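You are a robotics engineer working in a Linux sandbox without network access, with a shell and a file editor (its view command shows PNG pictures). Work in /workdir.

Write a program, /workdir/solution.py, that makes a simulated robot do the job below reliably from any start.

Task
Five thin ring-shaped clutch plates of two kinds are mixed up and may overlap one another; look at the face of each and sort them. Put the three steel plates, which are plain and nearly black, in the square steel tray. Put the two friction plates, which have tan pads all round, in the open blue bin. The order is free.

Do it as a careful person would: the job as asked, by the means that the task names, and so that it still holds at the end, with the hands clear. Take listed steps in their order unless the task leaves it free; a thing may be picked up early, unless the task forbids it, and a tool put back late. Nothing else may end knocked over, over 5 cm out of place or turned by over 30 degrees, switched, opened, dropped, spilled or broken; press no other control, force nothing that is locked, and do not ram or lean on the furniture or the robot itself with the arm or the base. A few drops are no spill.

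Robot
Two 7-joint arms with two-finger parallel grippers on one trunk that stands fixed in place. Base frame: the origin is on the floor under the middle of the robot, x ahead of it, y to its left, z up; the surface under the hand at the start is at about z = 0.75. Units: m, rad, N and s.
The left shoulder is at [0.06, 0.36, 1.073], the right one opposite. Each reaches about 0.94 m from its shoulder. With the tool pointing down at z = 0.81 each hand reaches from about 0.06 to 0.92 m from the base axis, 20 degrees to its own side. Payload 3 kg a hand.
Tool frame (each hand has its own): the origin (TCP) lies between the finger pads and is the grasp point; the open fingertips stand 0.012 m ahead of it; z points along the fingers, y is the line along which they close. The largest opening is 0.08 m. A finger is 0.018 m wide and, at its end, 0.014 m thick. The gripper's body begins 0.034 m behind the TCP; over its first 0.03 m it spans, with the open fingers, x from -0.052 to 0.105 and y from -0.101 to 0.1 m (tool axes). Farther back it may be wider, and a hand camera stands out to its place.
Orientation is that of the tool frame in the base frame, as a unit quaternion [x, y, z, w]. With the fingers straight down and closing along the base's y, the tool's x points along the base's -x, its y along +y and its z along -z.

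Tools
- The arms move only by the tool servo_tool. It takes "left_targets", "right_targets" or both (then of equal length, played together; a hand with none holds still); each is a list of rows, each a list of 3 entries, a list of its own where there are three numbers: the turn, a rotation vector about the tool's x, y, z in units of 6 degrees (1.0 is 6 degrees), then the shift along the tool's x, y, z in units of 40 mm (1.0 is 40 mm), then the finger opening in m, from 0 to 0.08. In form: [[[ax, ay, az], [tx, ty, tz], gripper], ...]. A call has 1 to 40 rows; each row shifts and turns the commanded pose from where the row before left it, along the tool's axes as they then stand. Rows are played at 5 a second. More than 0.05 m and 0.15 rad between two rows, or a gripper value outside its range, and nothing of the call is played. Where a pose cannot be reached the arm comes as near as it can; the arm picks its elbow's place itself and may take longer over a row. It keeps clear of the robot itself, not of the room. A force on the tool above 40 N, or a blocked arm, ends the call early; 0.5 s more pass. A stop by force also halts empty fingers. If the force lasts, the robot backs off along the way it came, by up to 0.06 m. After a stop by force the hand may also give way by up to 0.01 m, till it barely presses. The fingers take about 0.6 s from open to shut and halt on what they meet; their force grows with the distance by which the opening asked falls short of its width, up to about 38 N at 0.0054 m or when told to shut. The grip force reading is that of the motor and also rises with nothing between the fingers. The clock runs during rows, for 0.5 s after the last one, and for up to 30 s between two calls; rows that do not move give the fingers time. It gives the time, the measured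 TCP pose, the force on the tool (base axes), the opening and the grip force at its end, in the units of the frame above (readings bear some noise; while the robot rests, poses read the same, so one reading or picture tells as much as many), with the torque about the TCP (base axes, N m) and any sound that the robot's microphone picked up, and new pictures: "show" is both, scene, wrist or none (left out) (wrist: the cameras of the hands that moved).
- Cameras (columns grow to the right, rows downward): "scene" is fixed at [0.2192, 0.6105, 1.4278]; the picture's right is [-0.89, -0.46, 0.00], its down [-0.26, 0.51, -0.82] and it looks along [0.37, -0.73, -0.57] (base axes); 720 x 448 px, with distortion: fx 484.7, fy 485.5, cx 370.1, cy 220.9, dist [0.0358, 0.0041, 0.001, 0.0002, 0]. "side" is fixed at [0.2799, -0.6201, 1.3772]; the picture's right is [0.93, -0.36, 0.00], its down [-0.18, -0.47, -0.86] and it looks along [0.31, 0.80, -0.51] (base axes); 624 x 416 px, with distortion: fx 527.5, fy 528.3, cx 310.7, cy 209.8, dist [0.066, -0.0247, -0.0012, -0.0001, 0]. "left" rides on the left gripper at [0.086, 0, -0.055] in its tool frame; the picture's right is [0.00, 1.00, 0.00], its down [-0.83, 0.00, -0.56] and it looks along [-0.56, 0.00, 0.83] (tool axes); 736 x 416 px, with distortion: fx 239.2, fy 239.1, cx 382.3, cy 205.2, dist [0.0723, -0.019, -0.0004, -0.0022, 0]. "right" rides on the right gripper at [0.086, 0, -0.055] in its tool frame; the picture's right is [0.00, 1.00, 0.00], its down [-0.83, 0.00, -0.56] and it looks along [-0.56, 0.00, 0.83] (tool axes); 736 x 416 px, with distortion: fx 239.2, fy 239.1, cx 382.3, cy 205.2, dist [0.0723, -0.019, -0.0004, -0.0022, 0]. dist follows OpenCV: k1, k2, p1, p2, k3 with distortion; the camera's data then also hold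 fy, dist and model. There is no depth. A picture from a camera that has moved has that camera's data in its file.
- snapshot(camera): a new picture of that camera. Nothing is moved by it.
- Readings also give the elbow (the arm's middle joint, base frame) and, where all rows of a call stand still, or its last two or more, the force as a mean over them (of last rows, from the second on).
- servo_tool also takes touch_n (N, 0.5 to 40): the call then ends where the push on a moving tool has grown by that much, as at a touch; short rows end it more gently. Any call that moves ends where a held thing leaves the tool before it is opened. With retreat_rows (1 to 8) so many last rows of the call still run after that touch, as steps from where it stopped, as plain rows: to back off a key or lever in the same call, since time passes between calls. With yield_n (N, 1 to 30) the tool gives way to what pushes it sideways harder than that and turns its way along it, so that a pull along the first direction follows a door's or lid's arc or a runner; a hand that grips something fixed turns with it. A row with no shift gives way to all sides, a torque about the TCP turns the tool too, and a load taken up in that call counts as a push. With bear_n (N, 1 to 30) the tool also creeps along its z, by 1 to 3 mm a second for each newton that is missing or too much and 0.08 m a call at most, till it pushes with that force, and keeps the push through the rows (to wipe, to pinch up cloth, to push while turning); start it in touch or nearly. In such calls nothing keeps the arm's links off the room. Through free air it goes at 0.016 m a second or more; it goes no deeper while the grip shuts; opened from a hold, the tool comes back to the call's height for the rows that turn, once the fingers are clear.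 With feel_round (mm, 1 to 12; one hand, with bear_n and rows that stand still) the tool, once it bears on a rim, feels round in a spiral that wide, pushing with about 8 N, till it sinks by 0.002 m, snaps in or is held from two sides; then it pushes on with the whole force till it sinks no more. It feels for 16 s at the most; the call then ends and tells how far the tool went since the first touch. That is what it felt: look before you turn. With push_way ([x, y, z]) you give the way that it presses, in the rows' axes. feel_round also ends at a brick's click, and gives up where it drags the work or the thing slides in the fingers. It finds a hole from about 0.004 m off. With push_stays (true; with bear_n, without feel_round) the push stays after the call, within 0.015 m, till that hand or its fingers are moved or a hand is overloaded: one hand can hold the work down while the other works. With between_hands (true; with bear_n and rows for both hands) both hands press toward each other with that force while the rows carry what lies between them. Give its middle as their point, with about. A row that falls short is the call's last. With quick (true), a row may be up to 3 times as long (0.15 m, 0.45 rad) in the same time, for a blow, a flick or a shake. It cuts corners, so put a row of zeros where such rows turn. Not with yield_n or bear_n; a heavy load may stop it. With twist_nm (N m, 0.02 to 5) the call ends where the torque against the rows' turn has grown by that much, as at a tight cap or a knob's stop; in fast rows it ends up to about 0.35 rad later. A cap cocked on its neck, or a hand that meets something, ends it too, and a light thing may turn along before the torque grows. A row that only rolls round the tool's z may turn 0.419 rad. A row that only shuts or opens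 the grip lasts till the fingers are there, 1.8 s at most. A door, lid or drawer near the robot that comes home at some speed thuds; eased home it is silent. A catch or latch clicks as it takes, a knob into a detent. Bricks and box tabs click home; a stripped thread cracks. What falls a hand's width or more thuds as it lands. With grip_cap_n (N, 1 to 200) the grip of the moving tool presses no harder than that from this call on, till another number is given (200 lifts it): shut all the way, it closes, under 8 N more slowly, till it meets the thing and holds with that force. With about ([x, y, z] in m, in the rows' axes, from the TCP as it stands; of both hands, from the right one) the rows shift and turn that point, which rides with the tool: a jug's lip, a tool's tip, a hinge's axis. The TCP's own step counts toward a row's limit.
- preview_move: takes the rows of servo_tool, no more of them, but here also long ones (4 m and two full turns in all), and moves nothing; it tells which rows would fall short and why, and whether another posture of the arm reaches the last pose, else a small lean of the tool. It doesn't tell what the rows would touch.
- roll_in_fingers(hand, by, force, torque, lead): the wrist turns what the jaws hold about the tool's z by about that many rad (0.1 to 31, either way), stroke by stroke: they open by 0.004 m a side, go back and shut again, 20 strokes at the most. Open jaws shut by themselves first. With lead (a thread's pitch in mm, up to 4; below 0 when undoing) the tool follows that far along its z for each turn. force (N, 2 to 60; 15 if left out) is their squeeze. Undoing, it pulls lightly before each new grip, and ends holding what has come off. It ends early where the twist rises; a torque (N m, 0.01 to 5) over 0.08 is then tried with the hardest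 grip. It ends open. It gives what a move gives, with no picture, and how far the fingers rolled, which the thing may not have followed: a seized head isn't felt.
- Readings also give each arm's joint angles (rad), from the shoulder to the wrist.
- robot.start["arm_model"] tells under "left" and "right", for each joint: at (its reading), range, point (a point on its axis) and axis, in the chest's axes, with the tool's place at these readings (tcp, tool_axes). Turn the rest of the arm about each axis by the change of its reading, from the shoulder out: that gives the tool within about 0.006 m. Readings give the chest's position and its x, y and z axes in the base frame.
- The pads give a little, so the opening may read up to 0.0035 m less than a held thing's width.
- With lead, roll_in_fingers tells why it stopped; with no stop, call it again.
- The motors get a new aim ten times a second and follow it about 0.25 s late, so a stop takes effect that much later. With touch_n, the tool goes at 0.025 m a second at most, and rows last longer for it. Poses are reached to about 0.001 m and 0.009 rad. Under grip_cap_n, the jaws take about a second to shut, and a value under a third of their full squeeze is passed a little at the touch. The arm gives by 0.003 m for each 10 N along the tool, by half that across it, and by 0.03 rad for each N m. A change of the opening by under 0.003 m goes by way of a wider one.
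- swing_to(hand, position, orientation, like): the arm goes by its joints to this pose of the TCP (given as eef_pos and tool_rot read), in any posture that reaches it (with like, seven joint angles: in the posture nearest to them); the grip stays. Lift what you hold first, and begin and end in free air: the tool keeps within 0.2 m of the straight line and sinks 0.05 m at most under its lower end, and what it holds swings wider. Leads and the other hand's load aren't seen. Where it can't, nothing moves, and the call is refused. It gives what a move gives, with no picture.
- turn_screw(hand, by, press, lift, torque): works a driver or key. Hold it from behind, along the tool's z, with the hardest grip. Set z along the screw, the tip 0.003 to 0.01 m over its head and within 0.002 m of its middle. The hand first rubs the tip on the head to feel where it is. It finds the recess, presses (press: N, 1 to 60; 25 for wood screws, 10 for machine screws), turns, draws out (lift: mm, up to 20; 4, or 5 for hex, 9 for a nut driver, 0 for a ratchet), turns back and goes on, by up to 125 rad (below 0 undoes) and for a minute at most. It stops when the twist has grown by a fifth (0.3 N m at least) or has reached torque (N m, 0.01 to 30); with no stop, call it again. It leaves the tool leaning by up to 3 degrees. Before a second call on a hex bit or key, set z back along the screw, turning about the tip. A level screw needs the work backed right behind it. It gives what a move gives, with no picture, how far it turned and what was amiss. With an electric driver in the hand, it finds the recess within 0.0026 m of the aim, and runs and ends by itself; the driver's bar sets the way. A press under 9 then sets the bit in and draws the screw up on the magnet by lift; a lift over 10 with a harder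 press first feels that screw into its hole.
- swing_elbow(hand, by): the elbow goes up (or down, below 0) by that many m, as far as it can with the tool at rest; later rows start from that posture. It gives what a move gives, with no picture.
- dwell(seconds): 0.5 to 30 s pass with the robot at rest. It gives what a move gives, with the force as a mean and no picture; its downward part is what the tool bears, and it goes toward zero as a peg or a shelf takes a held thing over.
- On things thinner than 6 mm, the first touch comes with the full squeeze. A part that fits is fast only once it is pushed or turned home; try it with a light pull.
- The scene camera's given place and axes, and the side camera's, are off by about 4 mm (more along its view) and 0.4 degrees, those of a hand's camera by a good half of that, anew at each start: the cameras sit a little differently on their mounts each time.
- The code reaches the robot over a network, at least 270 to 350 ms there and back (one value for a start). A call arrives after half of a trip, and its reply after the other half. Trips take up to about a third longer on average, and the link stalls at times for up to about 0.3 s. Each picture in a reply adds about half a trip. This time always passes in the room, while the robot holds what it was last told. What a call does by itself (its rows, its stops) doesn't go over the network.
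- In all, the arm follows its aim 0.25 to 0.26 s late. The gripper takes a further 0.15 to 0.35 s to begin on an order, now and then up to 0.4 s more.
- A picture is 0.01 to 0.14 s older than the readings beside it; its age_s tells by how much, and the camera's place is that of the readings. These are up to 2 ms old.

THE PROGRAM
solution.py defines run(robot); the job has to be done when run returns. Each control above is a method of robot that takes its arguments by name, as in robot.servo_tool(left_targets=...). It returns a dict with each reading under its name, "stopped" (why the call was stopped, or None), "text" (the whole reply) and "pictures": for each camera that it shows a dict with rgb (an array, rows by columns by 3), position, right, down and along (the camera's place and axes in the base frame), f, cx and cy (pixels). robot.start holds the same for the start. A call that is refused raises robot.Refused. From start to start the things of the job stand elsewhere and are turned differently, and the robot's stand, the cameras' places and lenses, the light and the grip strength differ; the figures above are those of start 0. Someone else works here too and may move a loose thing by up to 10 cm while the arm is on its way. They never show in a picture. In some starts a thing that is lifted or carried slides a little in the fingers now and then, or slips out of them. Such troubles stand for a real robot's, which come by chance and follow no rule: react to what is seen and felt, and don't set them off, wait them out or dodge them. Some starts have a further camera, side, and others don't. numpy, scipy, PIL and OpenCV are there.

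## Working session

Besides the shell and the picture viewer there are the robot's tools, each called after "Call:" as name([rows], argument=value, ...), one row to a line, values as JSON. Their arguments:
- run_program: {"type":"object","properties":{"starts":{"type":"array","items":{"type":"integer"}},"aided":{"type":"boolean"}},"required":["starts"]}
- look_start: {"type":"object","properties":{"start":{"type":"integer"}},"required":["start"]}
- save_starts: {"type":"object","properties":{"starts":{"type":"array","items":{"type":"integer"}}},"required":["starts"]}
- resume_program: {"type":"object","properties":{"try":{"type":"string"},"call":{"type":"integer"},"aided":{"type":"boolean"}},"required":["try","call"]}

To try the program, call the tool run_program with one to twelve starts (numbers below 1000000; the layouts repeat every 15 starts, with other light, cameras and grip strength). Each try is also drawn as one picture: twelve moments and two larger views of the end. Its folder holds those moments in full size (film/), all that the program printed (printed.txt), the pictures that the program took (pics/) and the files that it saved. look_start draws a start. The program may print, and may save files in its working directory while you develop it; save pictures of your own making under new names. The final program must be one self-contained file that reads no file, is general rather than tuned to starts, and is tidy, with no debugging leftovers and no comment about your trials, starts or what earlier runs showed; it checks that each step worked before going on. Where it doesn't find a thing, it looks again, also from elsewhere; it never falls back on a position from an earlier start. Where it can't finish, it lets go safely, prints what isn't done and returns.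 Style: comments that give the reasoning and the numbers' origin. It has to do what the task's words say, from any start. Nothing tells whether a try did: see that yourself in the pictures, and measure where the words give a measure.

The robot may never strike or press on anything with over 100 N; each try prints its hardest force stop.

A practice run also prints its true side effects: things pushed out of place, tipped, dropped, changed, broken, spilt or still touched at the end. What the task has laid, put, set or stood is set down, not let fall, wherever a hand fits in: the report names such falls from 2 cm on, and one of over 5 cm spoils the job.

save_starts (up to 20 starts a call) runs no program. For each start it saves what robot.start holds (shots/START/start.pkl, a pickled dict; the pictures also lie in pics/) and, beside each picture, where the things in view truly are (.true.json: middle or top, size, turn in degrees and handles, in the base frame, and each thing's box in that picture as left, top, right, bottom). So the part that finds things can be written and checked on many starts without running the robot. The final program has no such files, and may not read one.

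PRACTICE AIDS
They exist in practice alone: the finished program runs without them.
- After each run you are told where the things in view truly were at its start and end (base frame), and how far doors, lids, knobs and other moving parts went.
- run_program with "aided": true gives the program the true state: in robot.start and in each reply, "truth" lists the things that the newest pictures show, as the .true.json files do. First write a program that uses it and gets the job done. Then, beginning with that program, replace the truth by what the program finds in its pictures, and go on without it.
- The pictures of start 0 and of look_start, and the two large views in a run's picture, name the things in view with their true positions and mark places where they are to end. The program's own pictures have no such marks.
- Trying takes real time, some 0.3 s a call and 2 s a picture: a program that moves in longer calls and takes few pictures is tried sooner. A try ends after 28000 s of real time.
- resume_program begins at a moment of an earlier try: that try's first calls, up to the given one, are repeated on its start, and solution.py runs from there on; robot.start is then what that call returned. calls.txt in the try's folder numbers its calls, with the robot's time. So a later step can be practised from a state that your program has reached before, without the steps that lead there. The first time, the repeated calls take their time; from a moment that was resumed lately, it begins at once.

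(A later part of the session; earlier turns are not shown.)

View /workdir/m_a.png

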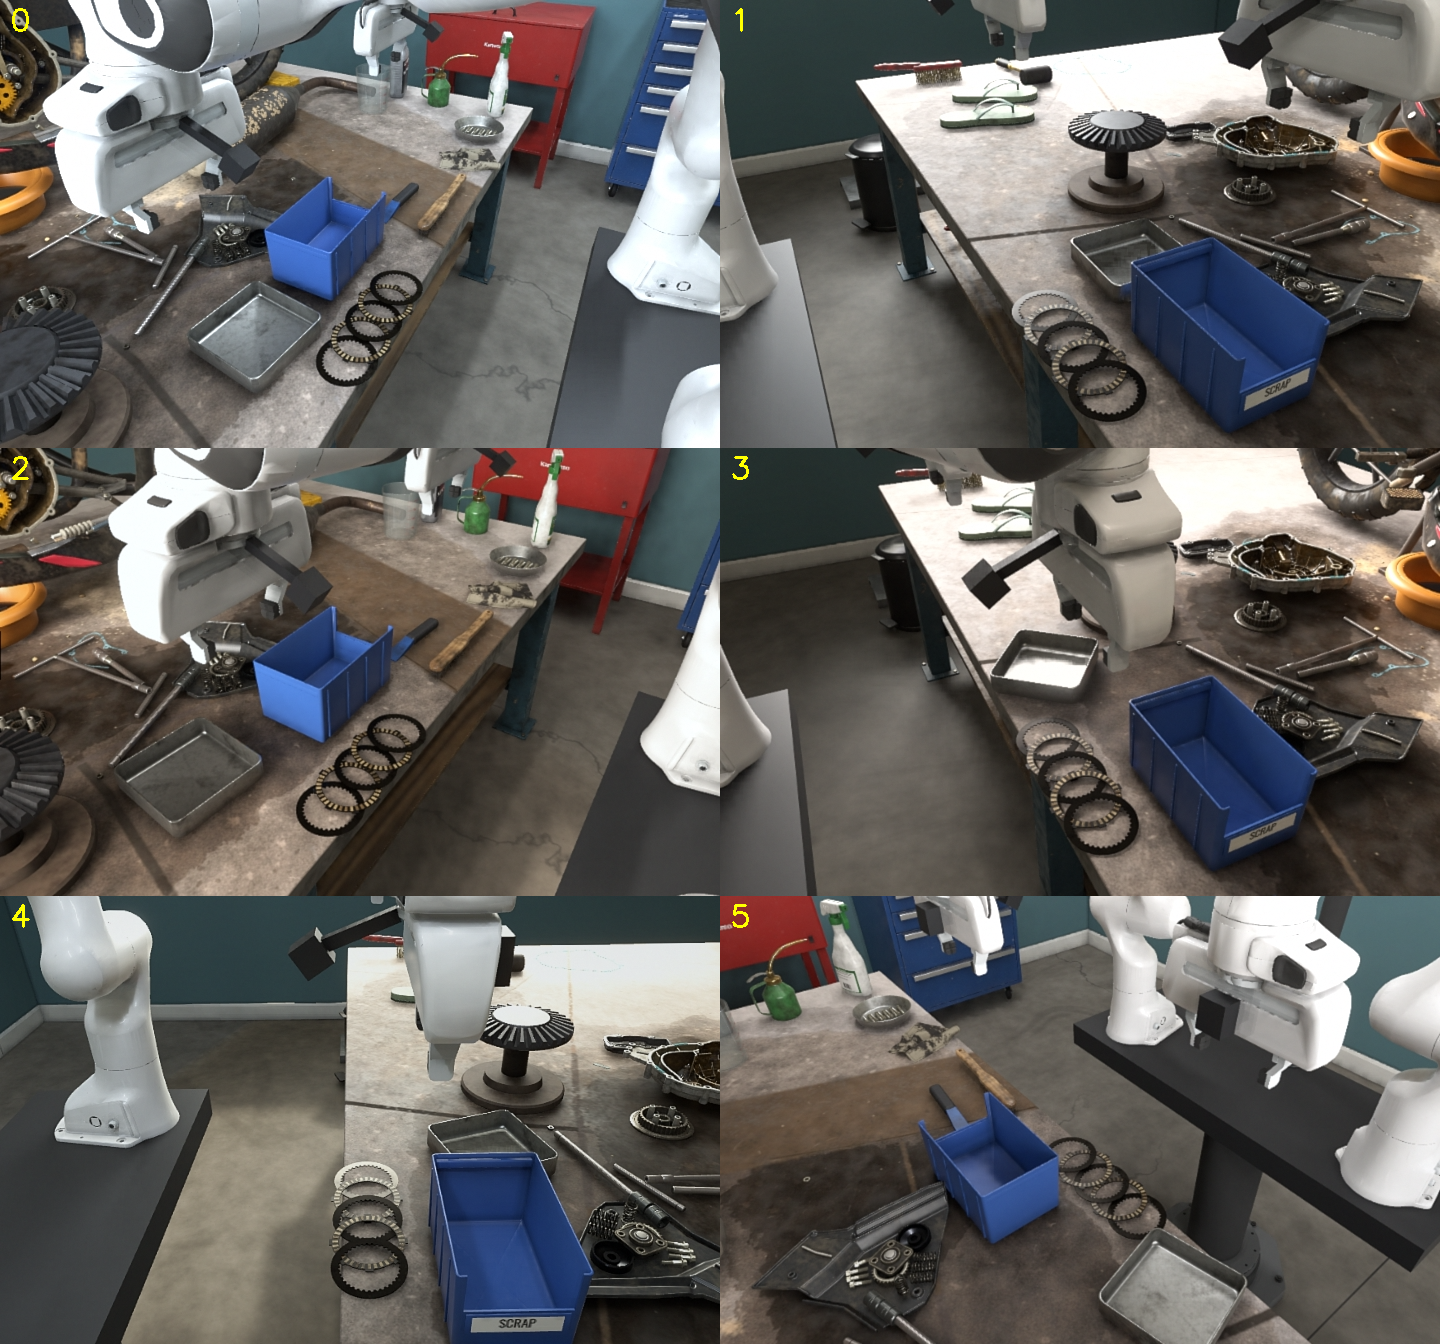

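View /workdir/m_b.png

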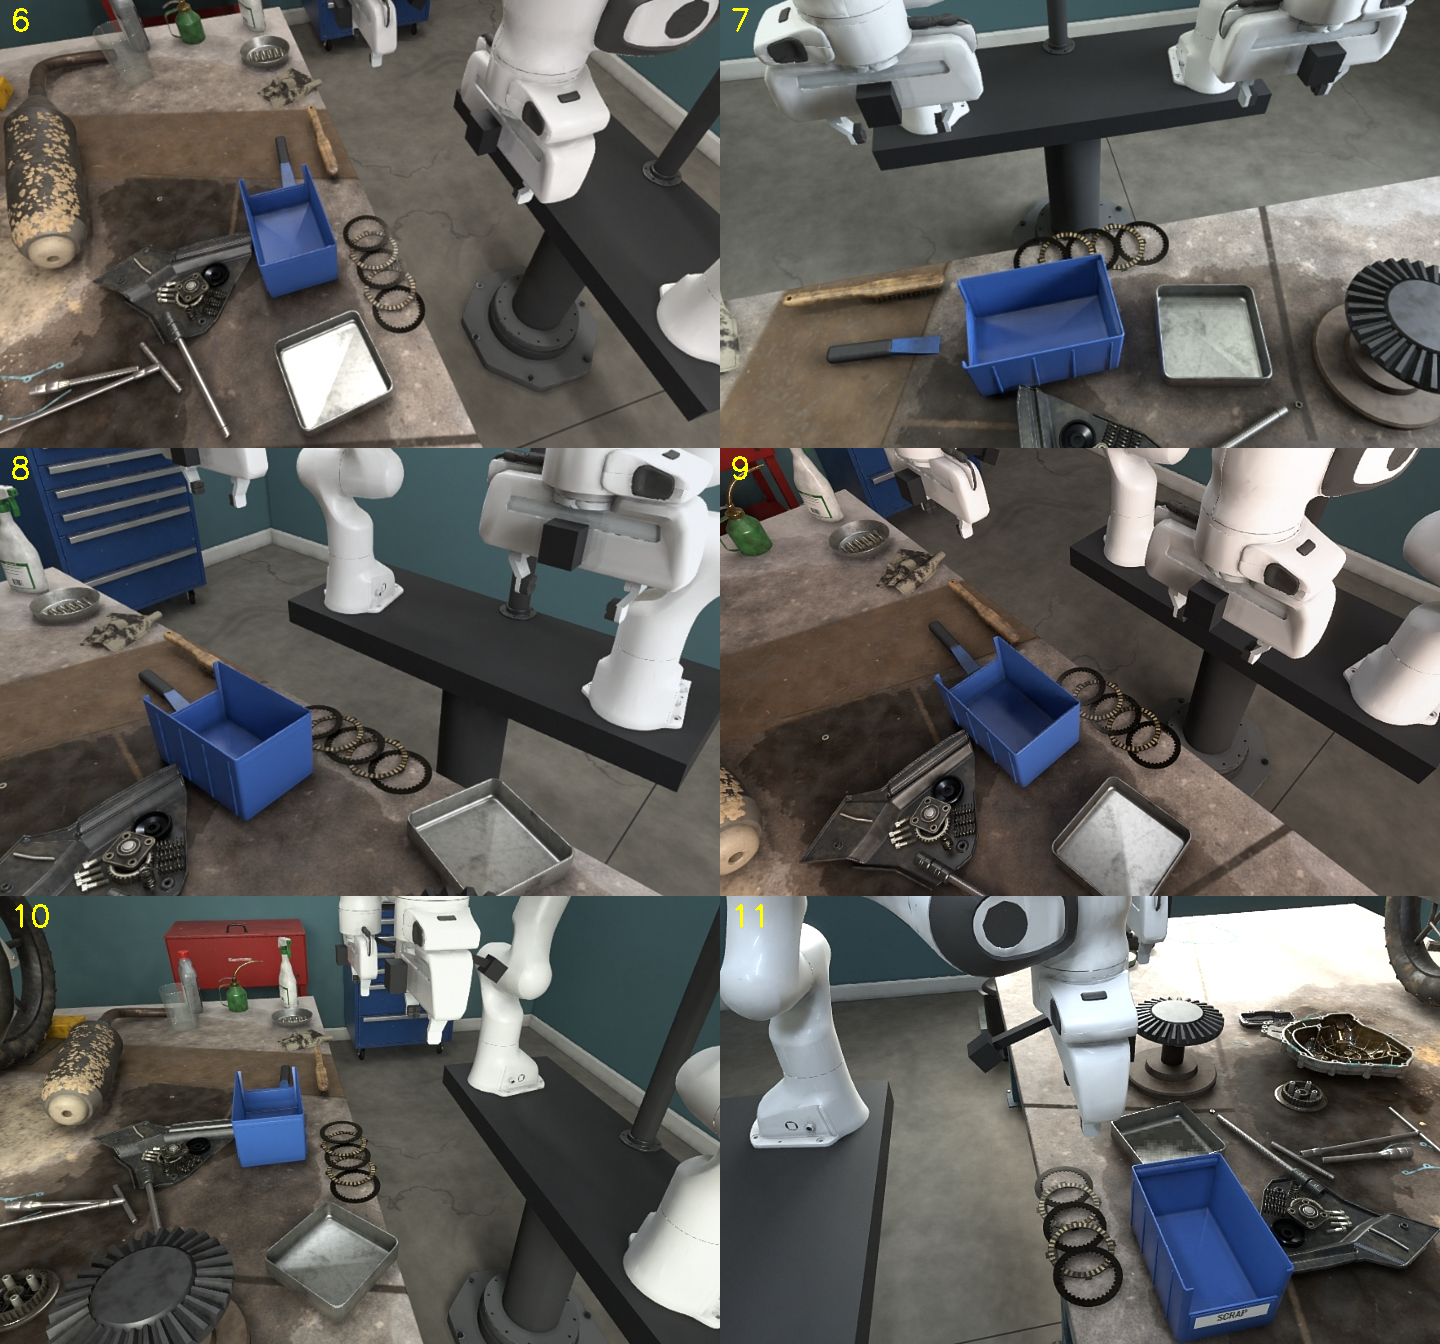

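```bash
cd /workdir; mkdir -p dev; cat > dev/base.py <<'E'
import numpy as np, cv2, pickle
from scipy.spatial.transform import Rotation as Rot
DOWN = np.array([[-1.,0,0],[0,1,0],[0,0,-1]])
def Rz(a): return Rot.from_rotvec([0,0,np.radians(a)]).as_matrix()
def Ry(a): return Rot.from_rotvec([0,np.radians(a),0]).as_matrix()
def Rx(a): return Rot.from_rotvec([np.radians(a),0,0]).as_matrix()
class B:
    def __init__(s, robot):
        s.r=robot; s.last=robot.start; s.grip={h:robot.start[h+'_grip_width'] for h in ('left','right')}; s.n=0
        s.grip={h:min(0.08,max(0,g)) for h,g in s.grip.items()}
    def pose(s,h):
        return np.array(s.last[h+'_eef_pos']), Rot.from_quat(s.last[h+'_tool_rot']).as_matrix()
    def rows(s,h,p1,R1,g,step=0.04,turn=0.13):
        p,R=s.pose(h)
        p1=np.array(p1,float)
        rv=Rot.from_matrix(R.T@R1).as_rotvec()
        n=int(max(1,np.ceil(np.linalg.norm(p1-p)/step),np.ceil(np.linalg.norm(rv)/turn)))
        out=[];d=(p1-p)/n
        for i in range(n):
            out.append([list(map(float,rv/n/np.radians(6))),list(map(float,R.T@d/0.04)),float(g)])
            R=R@Rot.from_rotvec(rv/n).as_matrix()
        return out
    def go(s,h,p,R=None,g=None,step=0.04,turn=0.13,still=0,**k):
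        if R is None: R=s.pose(h)[1]
        if g is not None: s.grip[h]=g
        rows=s.rows(h,p,R,s.grip[h],step,turn)+[[[0,0,0],[0,0,0],float(s.grip[h])]]*still
        while rows:
            s.last=s.r.servo_tool(**{h+'_targets':rows[:40]},show='none',**k); rows=rows[40:]
            if s.last['stopped']: break
        q,Q=s.pose(h)
        print(f"go {h} t={s.last['clock']} to {np.round(p,4)} at {q} err {np.round((q-p)*1000,1)} rot {np.degrees(Rot.from_matrix(R.T@Q).as_rotvec()).round(2)} F {s.last[h+'_contact_force']} T {s.last[h+'_wrist_torque']} w {s.last[h+'_grip_width']} f {s.last[h+'_finger_force']} stop {s.last['stopped']}")
        return s.last
    def snap(s,cam,name=None):
        r=s.r.snapshot(camera=cam)
        p=r['pictures'][cam]
        name=name or f'v{s.n:02d}_{cam}'; s.n+=1
        pickle.dump({'pic':p,'last':{k:v for k,v in s.last.items() if k!='pictures'},'truth':r.get('truth')},open(name+'.pkl','wb'))
        return p
E
cat > dev/e1.py <<'E'
def run(robot):
    b=B(robot)
    b.go('left',[0.55,0.45,1.1],DOWN)
    b.go('right',[0.55,0.04,1.0],DOWN@Ry(-0))
    print(b.last['text'])
    b.snap('right')
    # camera looking straight down
    b.go('right',[0.53,0.04,0.98],DOWN@Ry(34))
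    b.snap('right')
    b.go('right',[0.53,-0.04,0.90],DOWN@Ry(34))
    b.snap('right')
    b.go('right',[0.5,-0.108,0.85],DOWN)
    b.snap('right')
    b.go('right',[0.5,-0.108,0.79],DOWN,0.04)
    b.snap('right'); b.snap('scene'); b.snap('side')
    b.go('right',[0.5,-0.108,0.98],DOWN)
    b.go('right',[0.70,-0.08,1.0],DOWN@Ry(20))
    b.snap('right')
    r=robot.snapshot(camera='right'); print(r.keys(), r['text'])
    # look at the right hand from the left one
    b.go('right',[0.55,-0.05,1.05],DOWN,0.012)
    R=Rz(-90)@DOWN@Ry(-56)
    b.go('left',[0.55,0.2,1.17],R)
    b.snap('left'); b.snap('scene'); b.snap('side')
    b.go('right',[0.55,-0.05,1.05],Rz(45)@DOWN)
    b.snap('left')
    b.go('right',[0.55,-0.05,1.05],Rz(90)@DOWN)
    b.snap('left')
    b.go('right',[0.55,-0.05,1.05],Rz(-90)@DOWN)
    b.snap('left')
E
cat dev/base.py dev/e1.py > solution.py
```

```text
(no output)
```

Call:
run_program(starts=[0], aided=true)

```text
start 0: the program ran to its end; ended at 41 s after 28 calls; force stops 0; side effects: none; picture: runs/002_start0/film.png
truly, at the start (base frame, m): steel clutch plate middle [0.499, -0.06, 0.754], turned -90.0 degrees; steel soaking tray middle [0.662, 0.175, 0.77], turned -7.0 degrees; worn friction plate middle [0.499, -0.01, 0.754], turned -90.0 degrees; parts bin middle [0.665, -0.081, 0.812], turned 0.0 degrees; steel clutch plate middle [0.499, 0.04, 0.754], turned -90.0 degrees; worn friction plate middle [0.499, 0.09, 0.753], turned -90.0 degrees; steel clutch plate middle [0.499, 0.14, 0.751], turned -90.0 degrees; wire brush middle [0.515, -0.37, 0.77], turned 88.0 degrees; blue plastic scraper middle [0.624, -0.344, 0.761], turned 85.0 degrees; low round stool middle [0.816, 0.453, 0.833], turned -90.0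 degrees
truly, at the end (base frame, m): steel clutch plate middle [0.499, -0.06, 0.754], turned -90.0 degrees; steel soaking tray middle [0.662, 0.175, 0.77], turned -7.0 degrees; worn friction plate middle [0.499, -0.01, 0.754], turned -90.0 degrees; parts bin middle [0.665, -0.081, 0.812], turned 0.0 degrees; steel clutch plate middle [0.499, 0.04, 0.754], turned -90.0 degrees; worn friction plate middle [0.499, 0.09, 0.753], turned -90.0 degrees; steel clutch plate middle [0.499, 0.14, 0.751], turned -90.0 degrees; wire brush middle [0.515, -0.37, 0.77], turned 88.0 degrees; oil spinner cup middle [0.835, -0.056, 0.76], turned -90.0 degrees; used clutch spring middle [0.838, -0.007, 0.762], turned -123.0 degrees; used clutch spring middle [0.848, 0.009, 0.762], turned -123.0 degrees; used clutch spring middle [0.858, 0.025, 0.762], turned -123.0 degrees; blue plastic scraper middle [0.624, -0.344, 0.761], turned 85.0 degrees; clutch lifter plate middle [0.882, -0.034, 0.774], turned -112.0 degrees; used clutch spring middle [0.89, 0.023, 0.77], turned -90.0 degrees; primary drive gear middle [0.889, -0.021, 0.76], turned -90.0 degrees
pos: [0.5519, 0.0394, 0.999]
right_tool_rot: [0.001, 1.0, -0.001, 0.0]
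right_contact_force: [-0.2, -0.1, 0.3]
right_wrist_torque: [0.03, 0.01, 0.02]
right_grip_width: 0.0799
right_finger_force: 0.1
right_joint angles: [0.419, 0.339, 0.291, 1.82, -0.117, 1.002, 0.759]
right_elbow: [0.2128, -0.2675, 1.3453]
right joints allow a turn about the tool's z of: [1.396, -4.887]
chest position: [-0.0, -0.0003, 1.0729]
chest axes: [[1.0, 0.0, 0.0], [0.0, 1.0, 0.0002], [0.0, -0.0002, 1.0]]
go right t=6.6 to [0.53 0.04 0.98] at [0.5279 0.0408 0.9804] err [-2.1  0.8  0.4] rot [-0.01 -0.17 -0.36] F [0.4, 0.4, 0.6] T [-0.02, -0.02, -0.01] w 0.0799 f 0.0 stop None
go right t=8.5 to [ 0.53 -0.04  0.9 ] at [ 0.5291 -0.0392  0.9023] err [-0.9  0.8  2.3] rot [-0.22 -0.03 -0.07] F [0.1, -0.8, -0.2] T [-0.01, -0.02, 0.04] w 0.0799 f 0.3 stop None
go right t=10.8 to [ 0.5   -0.108  0.85 ] at [ 0.5    -0.1111  0.8494] err [ 0.  -3.1 -0.6] rot [0.34 0.34 0.34] F [0.1, -0.2, 0.1] T [-0.05, 0.0, 0.03] w 0.0799 f 0.1 stop None
go right t=12.9 to [ 0.5   -0.108  0.79 ] at [ 0.4984 -0.1057  0.7904] err [-1.6  2.3  0.4] rot [ 0.11 -0.23 -0.34] F [0.6, 0.9, 0.2] T [-0.02, -0.01, 0.02] w 0.04 f 0.1 stop None
go right t=16.1 to [ 0.5   -0.108  0.98 ] at [ 0.503  -0.1093  0.9797] err [ 3.  -1.3 -0.3] rot [-0.34  0.23  0.23] F [0.7, -0.1, -0.4] T [0.0, 0.01, -0.01] w 0.04 f 0.0 stop None
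go right t=19.1 to [ 0.7  -0.08  1.  ] at [ 0.7003 -0.0793  0.9988] err [ 0.3  0.7 -1.2] rot [ 0.34 -0.19  0.06] F [-0.7, 0.3, -0.2] T [-0.02, 0.03, 0.01] w 0.04 f 0.1 stop None
dict_keys(['stopped', 'text', 'taken', 'truth', 'pictures']) taken
go right t=21.8 to [ 0.55 -0.05  1.05] at [ 0.5483 -0.0499  1.0509] err [-1.7  0.1  0.9] rot [0.11 0.   0.11] F [0.9, -0.2, 0.1] T [0.02, 0.04, 0.03] w 0.0119 f 0.1 stop None
go left t=25.4 to [0.55 0.2  1.17] at [0.5481 0.2014 1.1715] err [-1.9  1.4  1.5] rot [-0.06  0.19  0.58] F [-0.1, -0.5, -0.4] T [0.01, 0.0, 0.02] w 0.08 f 0.1 stop None
go right t=29.8 to [ 0.55 -0.05  1.05] at [ 0.5503 -0.0509  1.0508] err [ 0.3 -0.9  0.8] rot [-0.06 -0.15 -0.18] F [-0.1, 0.4, -0.3] T [0.0, 0.02, -0.03] w 0.0119 f 0.1 stop None
go right t=32.5 to [ 0.55 -0.05  1.05] at [ 0.5507 -0.0503  1.0496] err [ 0.7 -0.3 -0.4] rot [ 0.16 -0.32 -0.  ] F [0.3, 0.3, 0.1] T [0.03, -0.04, -0.03] w 0.0119 f 0.0 stop None
go right t=40.6 to [ 0.55 -0.05  1.05] at [ 0.5505 -0.0508  1.0494] err [ 0.5 -0.8 -0.6] rot [ 0.08 -0.24  0.4 ] F [-0.1, -0.9, 0.3] T [0.01, 0.03, 0.0] w 0.0119 f 0.1 stop None
```

```bash
cd /workdir; ls -R runs/002_start0; cat runs/002_start0/calls.txt | head -40; head -30 runs/002_start0/printed.txt
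```

```text
runs/002_start0:
calls.txt
film
film.png
pics
printed.txt
solution.py
v00_right.pkl
v01_right.pkl
v02_right.pkl
v03_right.pkl
v04_right.pkl
v05_scene.pkl
v06_side.pkl
v07_right.pkl
v08_left.pkl
v09_scene.pkl
v10_side.pkl
v11_left.pkl
v12_left.pkl
v13_left.pkl

runs/002_start0/film:
00_0s.png
01_7s.png
02_13s.png
03_13s.png
04_14s.png
05_19s.png
06_25s.png
07_26s.png
08_32s.png
09_32s.png
10_41s.png
11_41s.png

runs/002_start0/pics:
000_left.json
000_left.png
000_right.json
000_right.png
000_scene.json
000_scene.png
000_side.json
000_side.png
003_right.json
003_right.png
006_right.json
006_right.png
008_right.json
008_right.png
010_right.json
010_right.png
013_right.json
013_right.png
014_scene.json
014_scene.png
015_side.json
015_side.png
019_right.json
019_right.png
020_right.json
020_right.png
024_left.json
024_left.png
025_scene.json
025_scene.png
026_side.json
026_side.png
028_left.json
028_left.png
031_left.json
031_left.png
034_left.json
034_left.png
1 1.8 s servo_tool
2 4.3 s servo_tool
3 4.7 s snapshot
4 6.6 s servo_tool
5 6.9 s snapshot
6 8.5 s servo_tool
7 8.8 s snapshot
8 10.8 s servo_tool
9 11.1 s snapshot
10 12.9 s servo_tool
11 13.2 s snapshot
12 13.7 s snapshot
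13 14.2 s snapshot
14 16.1 s servo_tool
15 19.1 s servo_tool
16 19.4 s snapshot
17 19.8 s snapshot
18 21.8 s servo_tool
19 25.4 s servo_tool
20 25.7 s snapshot
21 26.2 s snapshot
22 26.7 s snapshot
23 29.8 s servo_tool
24 30.1 s snapshot
25 32.5 s servo_tool
26 32.8 s snapshot
27 40.6 s servo_tool
28 40.9 s snapshot
go left t=1.8 to [0.55 0.45 1.1 ] at [0.5502 0.4498 1.0989] err [ 0.2 -0.2 -1.1] rot [ 0.23 -0.11  0.  ] F [0.4, 0.5, -0.5] T [0.02, -0.02, 0.03] w 0.08 f 0.1 stop None
go right t=4.3 to [0.55 0.04 1.  ] at [0.5519 0.0394 0.999 ] err [ 1.9 -0.6 -1. ] rot [0.11 0.   0.11] F [-0.2, -0.1, 0.3] T [0.03, 0.01, 0.02] w 0.0799 f 0.1 stop None
clock: 4.3
left_eef_pos: [0.5504, 0.4493, 1.099]
left_tool_rot: [0.0, 1.0, 0.0, 0.0]
left_contact_force: [0.3, 0.0, -0.3]
left_wrist_torque: [0.02, 0.0, 0.02]
left_grip_width: 0.08
left_finger_force: 0.1
left_joint angles: [-0.101, -0.168, -0.075, 2.187, -0.014, 1.122, -0.169]
left_elbow: [0.0898, 0.3668, 1.3977]
right_eef_pos: [0.5519, 0.0394, 0.999]
right_tool_rot: [0.001, 1.0, -0.001, 0.0]
right_contact_force: [-0.2, -0.1, 0.3]
right_wrist_torque: [0.03, 0.01, 0.02]
right_grip_width: 0.0799
right_finger_force: 0.1
right_joint angles: [0.419, 0.339, 0.291, 1.82, -0.117, 1.002, 0.759]
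right_elbow: [0.2128, -0.2675, 1.3453]
right joints allow a turn about the tool's z of: [1.396, -4.887]
chest position: [-0.0, -0.0003, 1.0729]
chest axes: [[1.0, 0.0, 0.0], [0.0, 1.0, 0.0002], [0.0, -0.0002, 1.0]]
go right t=6.6 to [0.53 0.04 0.98] at [0.5279 0.0408 0.9804] err [-2.1  0.8  0.4] rot [-0.01 -0.17 -0.36] F [0.4, 0.4, 0.6] T [-0.02, -0.02, -0.01] w 0.0799 f 0.0 stop None
go right t=8.5 to [ 0.53 -0.04  0.9 ] at [ 0.5291 -0.0392  0.9023] err [-0.9  0.8  2.3] rot [-0.22 -0.03 -0.07] F [0.1, -0.8, -0.2] T [-0.01, -0.02, 0.04] w 0.0799 f 0.3 stop None
go right t=10.8 to [ 0.5   -0.108  0.85 ] at [ 0.5    -0.1111  0.8494] err [ 0.  -3.1 -0.6] rot [0.34 0.34 0.34] F [0.1, -0.2, 0.1] T [-0.05, 0.0, 0.03] w 0.0799 f 0.1 stop None
go right t=12.9 to [ 0.5   -0.108  0.79 ] at [ 0.4984 -0.1057  0.7904] err [-1.6  2.3  0.4] rot [ 0.11 -0.23 -0.34] F [0.6, 0.9, 0.2] T [-0.02, -0.01, 0.02] w 0.04 f 0.1 stop None
go right t=16.1 to [ 0.5   -0.108  0.98 ] at [ 0.503  -0.1093  0.9797] err [ 3.  -1.3 -0.3] rot [-0.34  0.23  0.23] F [0.7, -0.1, -0.4] T [0.0, 0.01, -0.01] w 0.04 f 0.0 stop None
go right t=19.1 to [ 0.7  -0.08  1.  ] at [ 0.7003 -0.0793  0.9988] err [ 0.3  0.7 -1.2] rot [ 0.34 -0.19  0.06] F [-0.7, 0.3, -0.2] T [-0.02, 0.03, 0.01] w 0.04 f 0.1 stop None
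dict_keys(['stopped', 'text', 'taken', 'truth', 'pictures']) taken
go right t=21.8 to [ 0.55 -0.05  1.05] at [ 0.5483 -0.0499  1.0509] err [-1.7  0.1  0.9] rot [0.11 0.   0.11] F [0.9, -0.2, 0.1] T [0.02, 0.04, 0.03] w 0.0119 f 0.1 stop None
```

```bash
cd /workdir; cat > dev/mont.py <<'E'
import sys,cv2,numpy as np
out=sys.argv[1]; cols=int(sys.argv[2]); fs=sys.argv[3:]
ims=[]
for f in fs:
    im=cv2.imread(f); c=np.zeros((448,736,3),np.uint8)
    s=min(448/im.shape[0],736/im.shape[1],1)
    if s<1: im=cv2.resize(im,None,fx=s,fy=s,interpolation=cv2.INTER_AREA)
    c[:im.shape[0],:im.shape[1]]=im[:448,:736]
    cv2.putText(c,f[-34:],(5,440),0,0.5,(0,255,255),1); ims.append(c)
while len(ims)%cols: ims.append(ims[0]*0)
cv2.imwrite(out,np.vstack([np.hstack(ims[i:i+cols]) for i in range(0,len(ims),cols)]))
E
P=runs/002_start0/pics; python3 dev/mont.py m_a.png 2 $P/003_right.png $P/006_right.png $P/008_right.png $P/010_right.png $P/013_right.png $P/019_right.png; python3 dev/mont.py m_b.png 2 $P/024_left.png $P/028_left.png $P/031_left.png $P/034_left.png $P/014_scene.png $P/015_side.png
```

```text
(no output)
```

View /workdir/m_a.png

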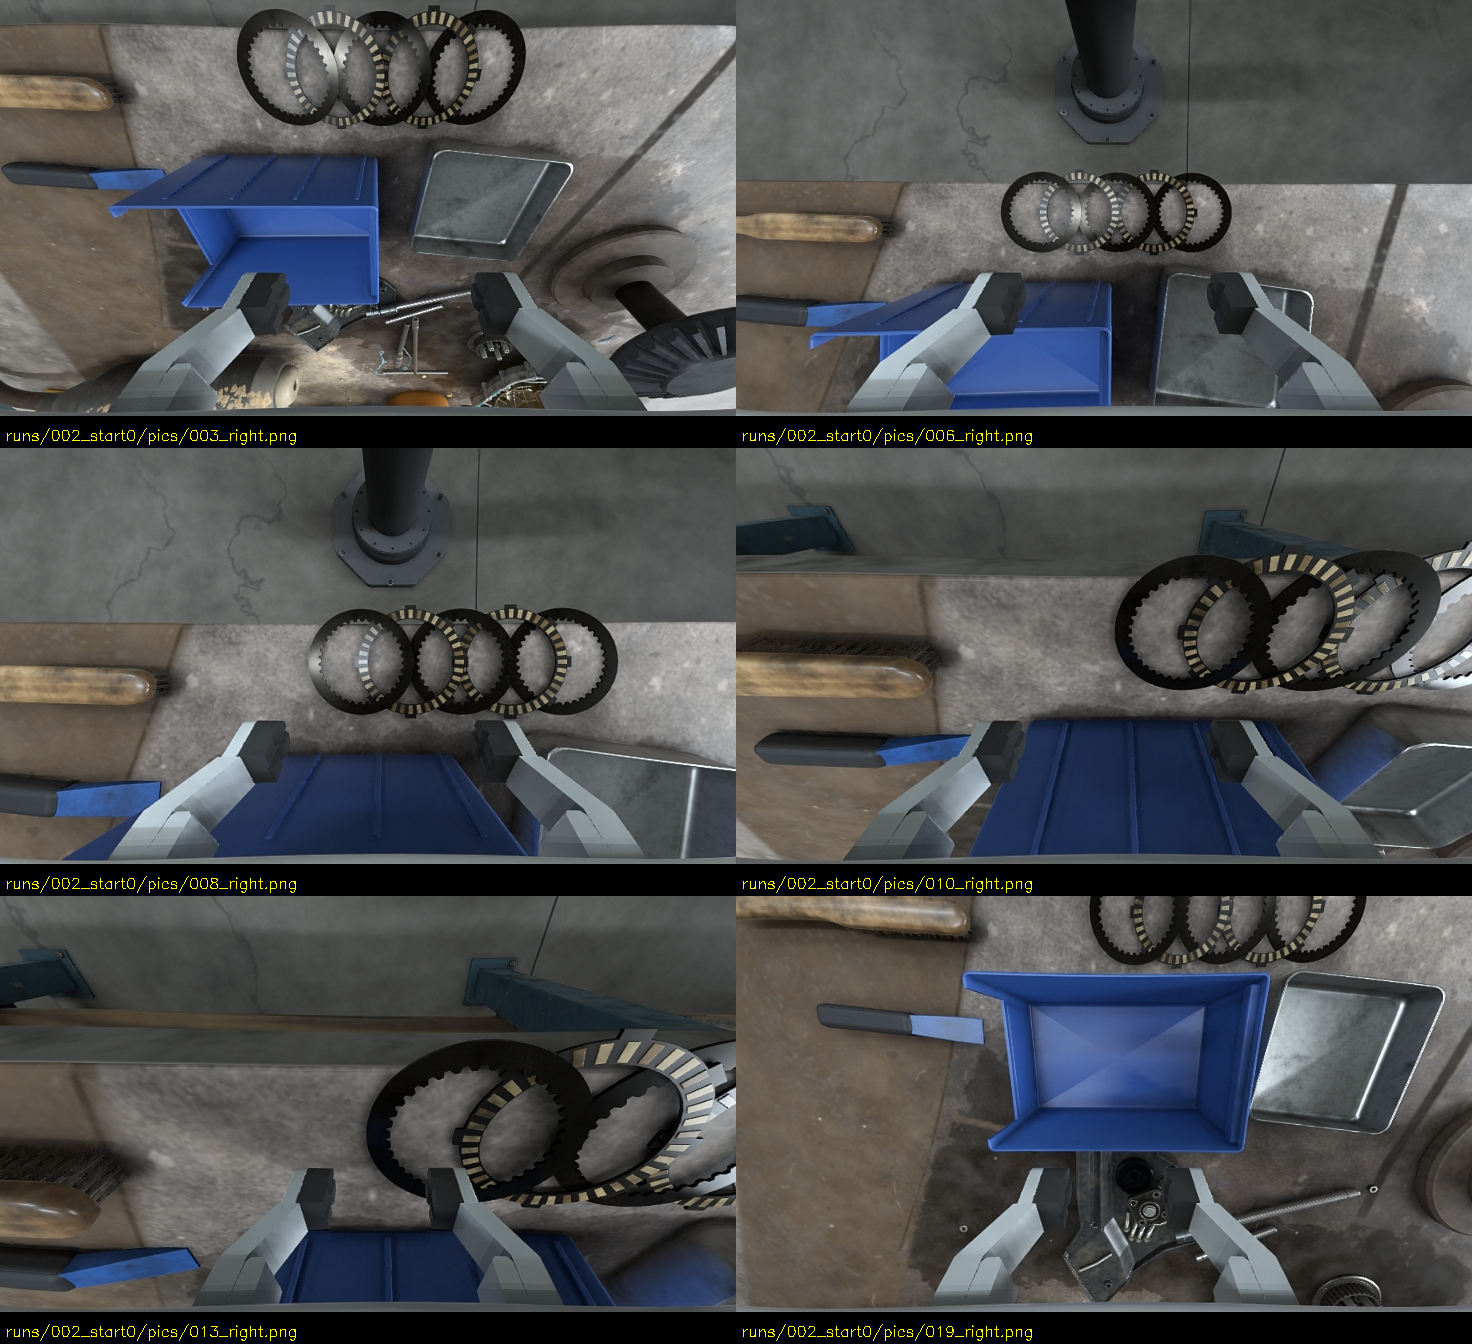

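View /workdir/m_b.png

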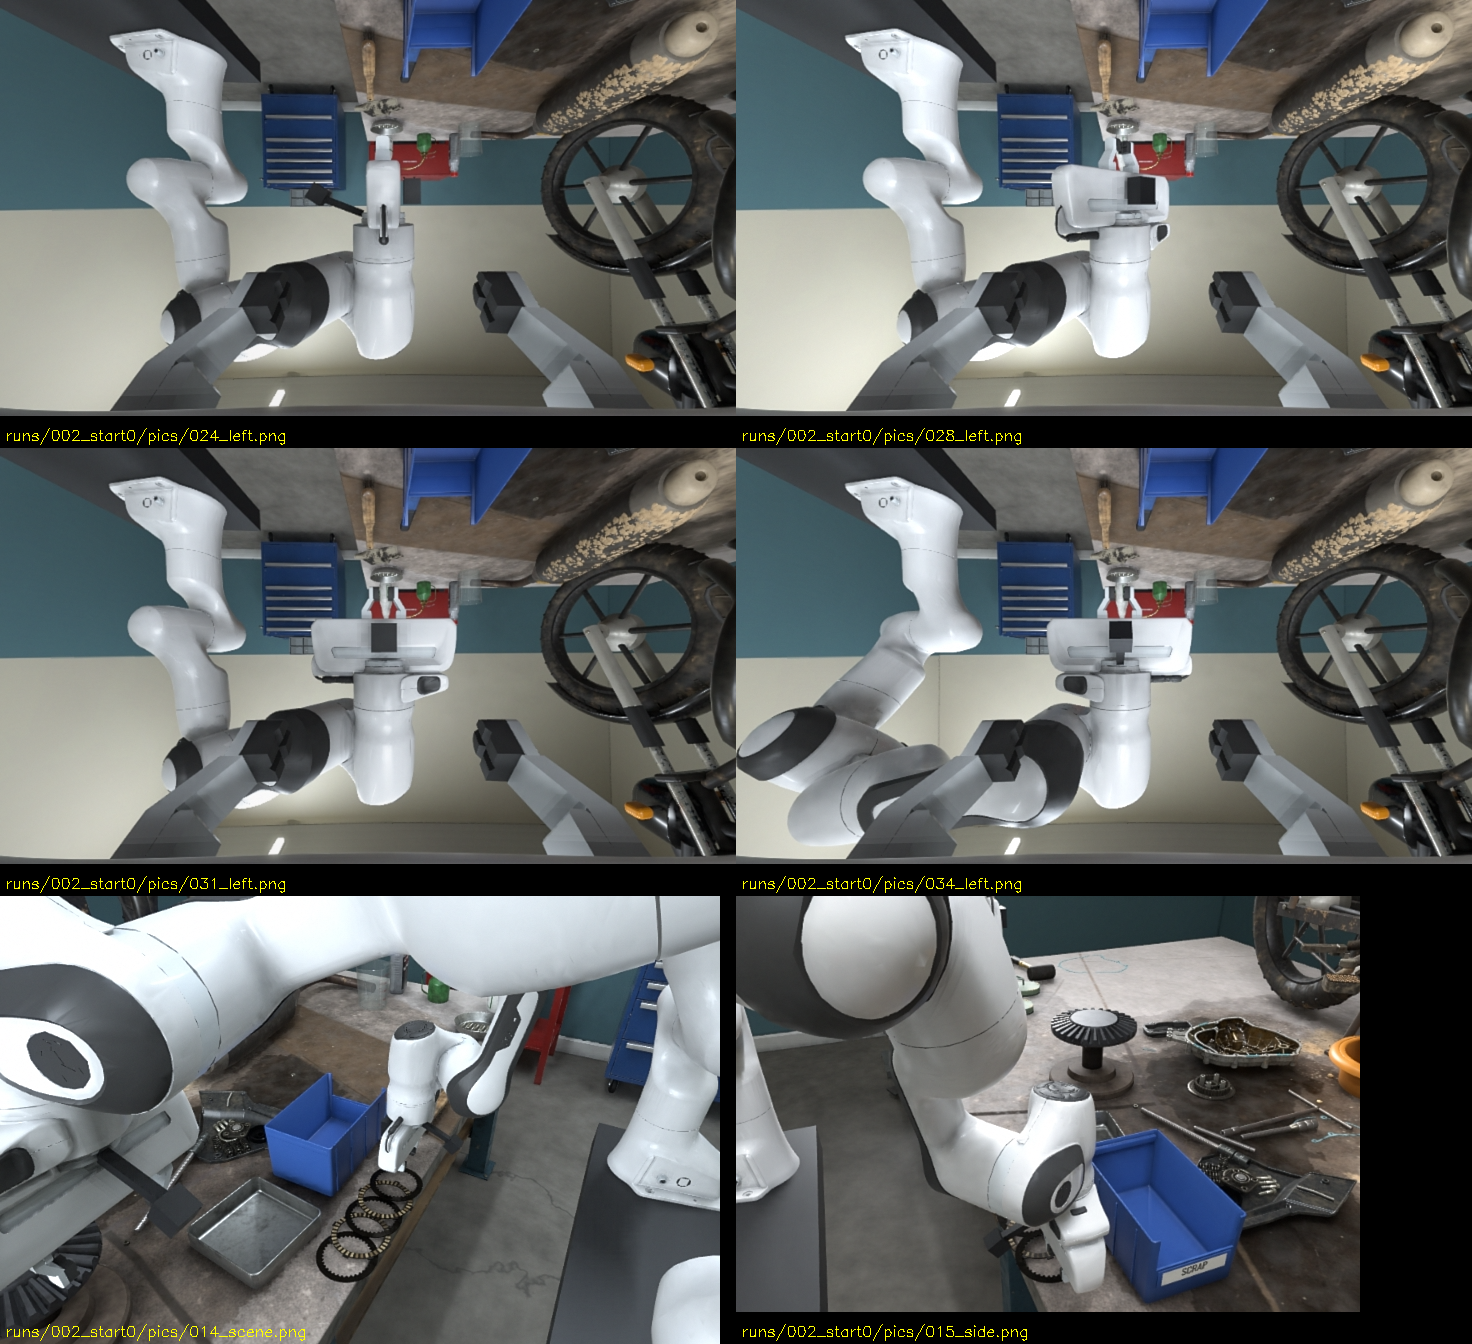

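```bash
cd /workdir; cat > dev/geo.py <<'E'
import numpy as np, cv2, pickle
from scipy.spatial.transform import Rotation as Rot
def proj(p,P):
    P=np.asarray(P,float); d=P-p['position']
    z=d@p['along']; x=d@p['right']/z; y=d@p['down']/z
    k1,k2,p1,p2,k3=p['dist']; r2=x*x+y*y; g=1+r2*(k1+r2*(k2+r2*k3))
    xd=x*g+2*p1*x*y+p2*(r2+2*x*x); yd=y*g+p1*(r2+2*y*y)+2*p2*x*y
    return np.stack([p['f']*xd+p['cx'],p['fy']*yd+p['cy']],-1)
def plane(p,o,u,v,w,h,res):
    a,b=np.meshgrid(np.arange(w)*res,np.arange(h)*res)
    P=np.array(o)+a[...,None]*np.array(u)+b[...,None]*np.array(v)
    m=proj(p,P).astype(np.float32)
    return cv2.remap(p['rgb'][:,:,::-1],m[...,0],m[...,1],cv2.INTER_CUBIC)
def grid(im,o0,o1,s0,s1,res,step=0.01):
    im=im.copy();h,w=im.shape[:2];ov=im.copy()
    for k in range(-200,200):
        x=int(round((k*step-o0)*s0/res)); y=int(round((k*step-o1)*s1/res))
        if 0<=x<w:
            cv2.line(ov,(x,0),(x,h),(0,255,255),1)
            if k%2==0: cv2.putText(im,f'{k*step*1000:.0f}',(x+2,12),0,0.4,(0,0,255),1);cv2.putText(ov,f'{k*step*1000:.0f}',(x+2,12),0,0.4,(0,0,255),1)
        if 0<=y<h:
            cv2.line(ov,(0,y),(w,y),(0,255,255),1)
            if k%2==0: cv2.putText(im,f'{k*step*1000:.0f}',(2,y-2),0,0.4,(0,0,255),1);cv2.putText(ov,f'{k*step*1000:.0f}',(2,y-2),0,0.4,(0,0,255),1)
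    return cv2.addWeighted(im,0.75,ov,0.25,0)
E
python3 - <<'E'
import sys; sys.path.insert(0,'dev')
from geo import *
d=pickle.load(open('runs/002_start0/v08_left.pkl','rb'))
t=np.array(d['last']['right_eef_pos']);R=Rot.from_quat(d['last']['right_tool_rot']).as_matrix()
res=0.0004
im=plane(d['pic'],t+R@[-0.1,0,-0.22],R[:,0],R[:,2],600,620,res)
a=grid(im,-0.1,-0.22,1,1,res)
d=pickle.load(open('runs/002_start0/v12_left.pkl','rb'))
t=np.array(d['last']['right_eef_pos']);R=Rot.from_quat(d['last']['right_tool_rot']).as_matrix()
im=plane(d['pic'],t+R@[-0.015,-0.14,-0.22],R[:,1],R[:,2],700,620,res)
b=grid(im,-0.14,-0.22,1,1,res)
cv2.imwrite('m_a.png',np.hstack([a,b]))
d=pickle.load(open('runs/002_start0/v02_right.pkl','rb'))
res=0.00025
im=plane(d['pic'],[0.43,-0.13,0.754],[0,1,0],[1,0,0],1360,560,res)
a=grid(im,-0.13,0.43,1,1,res)
d=pickle.load(open('runs/002_start0/v04_right.pkl','rb'))
im=plane(d['pic'],[0.43,-0.13,0.754],[0,1,0],[1,0,0],1360,560,res)
b=grid(im,-0.13,0.43,1,1,res)
cv2.imwrite('m_b.png',np.vstack([a,b]))
E
```

```text
(no output)
```

View /workdir/m_a.png

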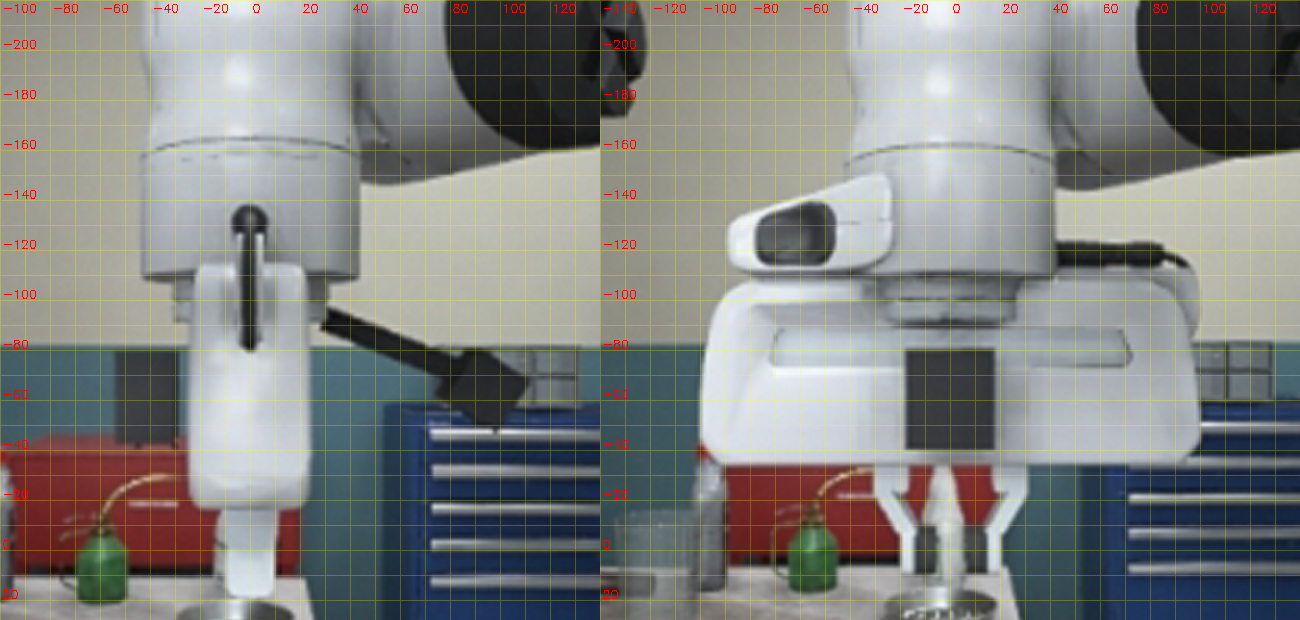

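View /workdir/m_b.png

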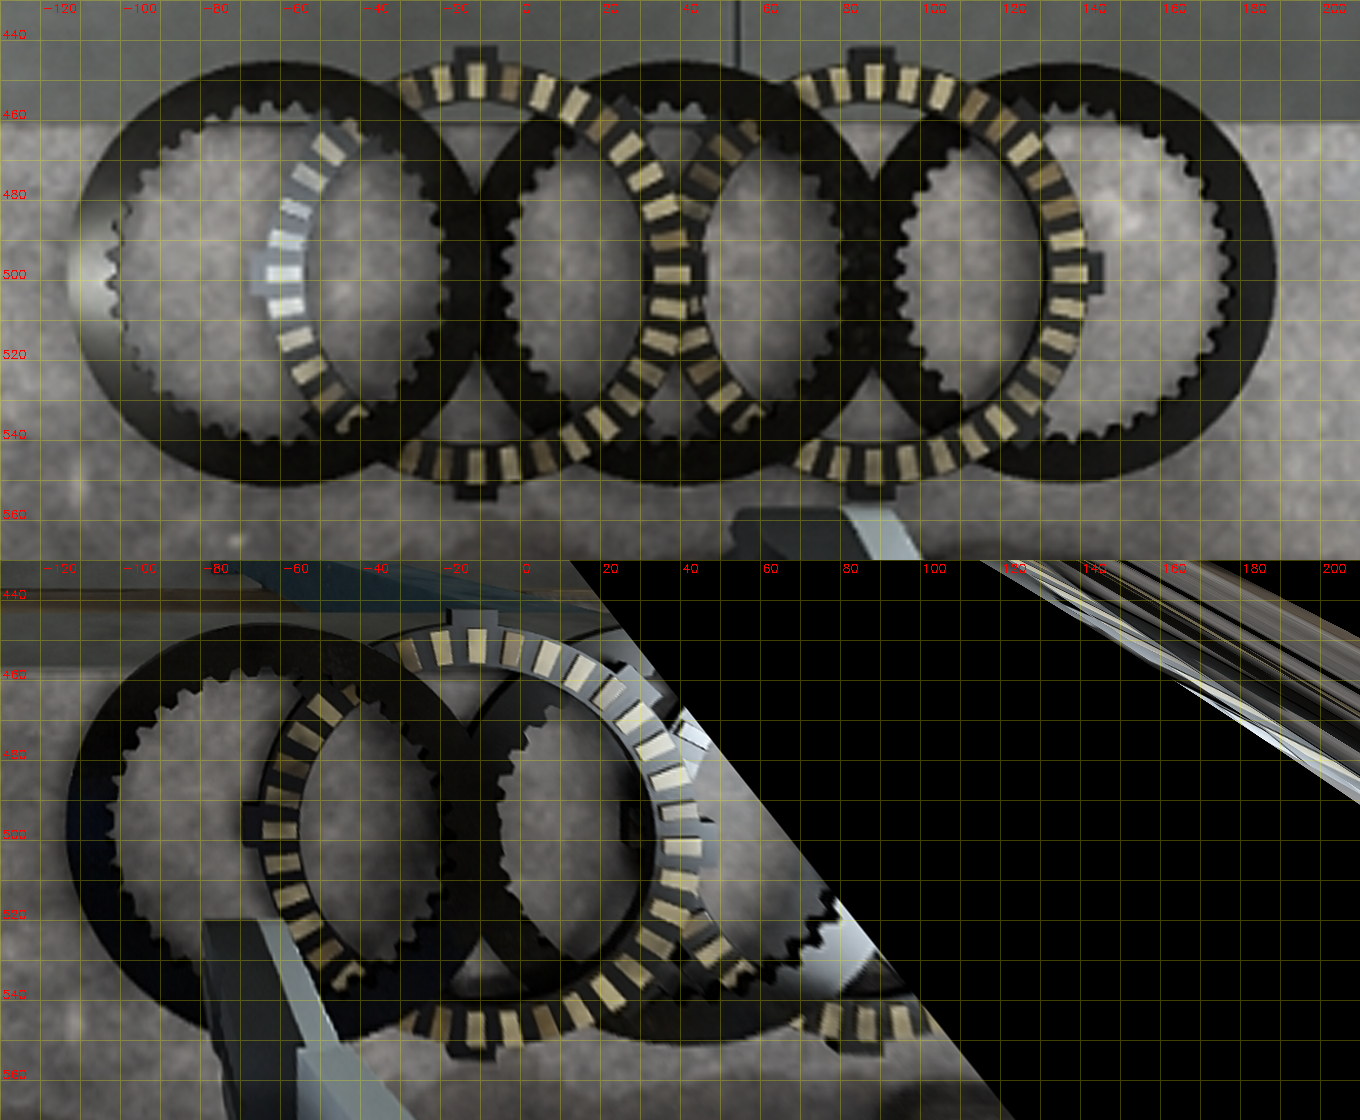

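```bash
cd /workdir; cat > dev/e2.py <<'E'
def run(robot):
    b=B(robot)
    h='right'
    def raw(rows,**k):
        b.last=robot.servo_tool(right_targets=rows,show='none',**k)
        L=b.last
        print('raw',L['clock'],L[h+'_eef_pos'],L[h+'_tool_rot'],L[h+'_contact_force'],L[h+'_wrist_torque'],L[h+'_grip_width'],L[h+'_finger_force'],L['stopped'])
    def Z(g,n=1): return [[[0,0,0],[0,0,0],g]]*n
    b.go('left',[0.55,0.45,1.1],DOWN)
    def pick(y):
        b.go(h,[0.499,y,0.95],DOWN,0.03)
        b.go(h,[0.499,y,0.78],DOWN,0.03)
        raw(Z(0.03)); raw(Z(0.03,3))
        b.go(h,[0.499,y,0.775],DOWN,0.03)
        raw(Z(0.03))
        b.go(h,[0.499,y,0.775],DOWN,0.03)
        b.snap(h)
        raw([[[0,0,0],[0,0,0.05],0.03]]*10,touch_n=3)
        print(b.last['text'])
        raw(Z(0.03,3))
        b.snap(h)
        raw(Z(0.0,1))
        raw(Z(0.0,3))
        b.snap(h)
        p,R=b.pose(h)
        b.go(h,p+[0,0,0.03],DOWN,0.0,step=0.01)
        b.snap(h); b.snap('scene')
    pick(-0.107)
    b.go(h,[0.499,-0.107,0.93],DOWN)
    b.snap(h)
    b.go(h,[0.662,0.175-0.047,0.93],DOWN)
    b.snap(h)
    b.go(h,[0.662,0.175-0.047,0.87],DOWN)
    b.snap(h); b.snap('scene')
    b.go(h,[0.662,0.175-0.047,0.80],DOWN,touch_n=3)
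    b.snap(h); b.snap('scene')
    b.grip[h]=0.03
    raw(Z(0.03,3)); print(b.last['text'])
    b.go(h,[0.662,0.175-0.047,0.95],DOWN)
    pick(-0.058)
    b.go(h,[0.499,-0.058,0.93],DOWN)
    b.go(h,[0.665,-0.11,0.93],DOWN)
    b.snap(h)
    b.go(h,[0.665,-0.11,0.845],DOWN,touch_n=3)
    b.snap(h); b.snap('scene'); b.snap('side')
    b.grip[h]=0.03
    raw(Z(0.03,3)); print(b.last['text'])
    b.go(h,[0.665,-0.11,0.95],DOWN)
    b.snap(h)
E
cat dev/base.py dev/e2.py > solution.py
```

```text
(no output)
```

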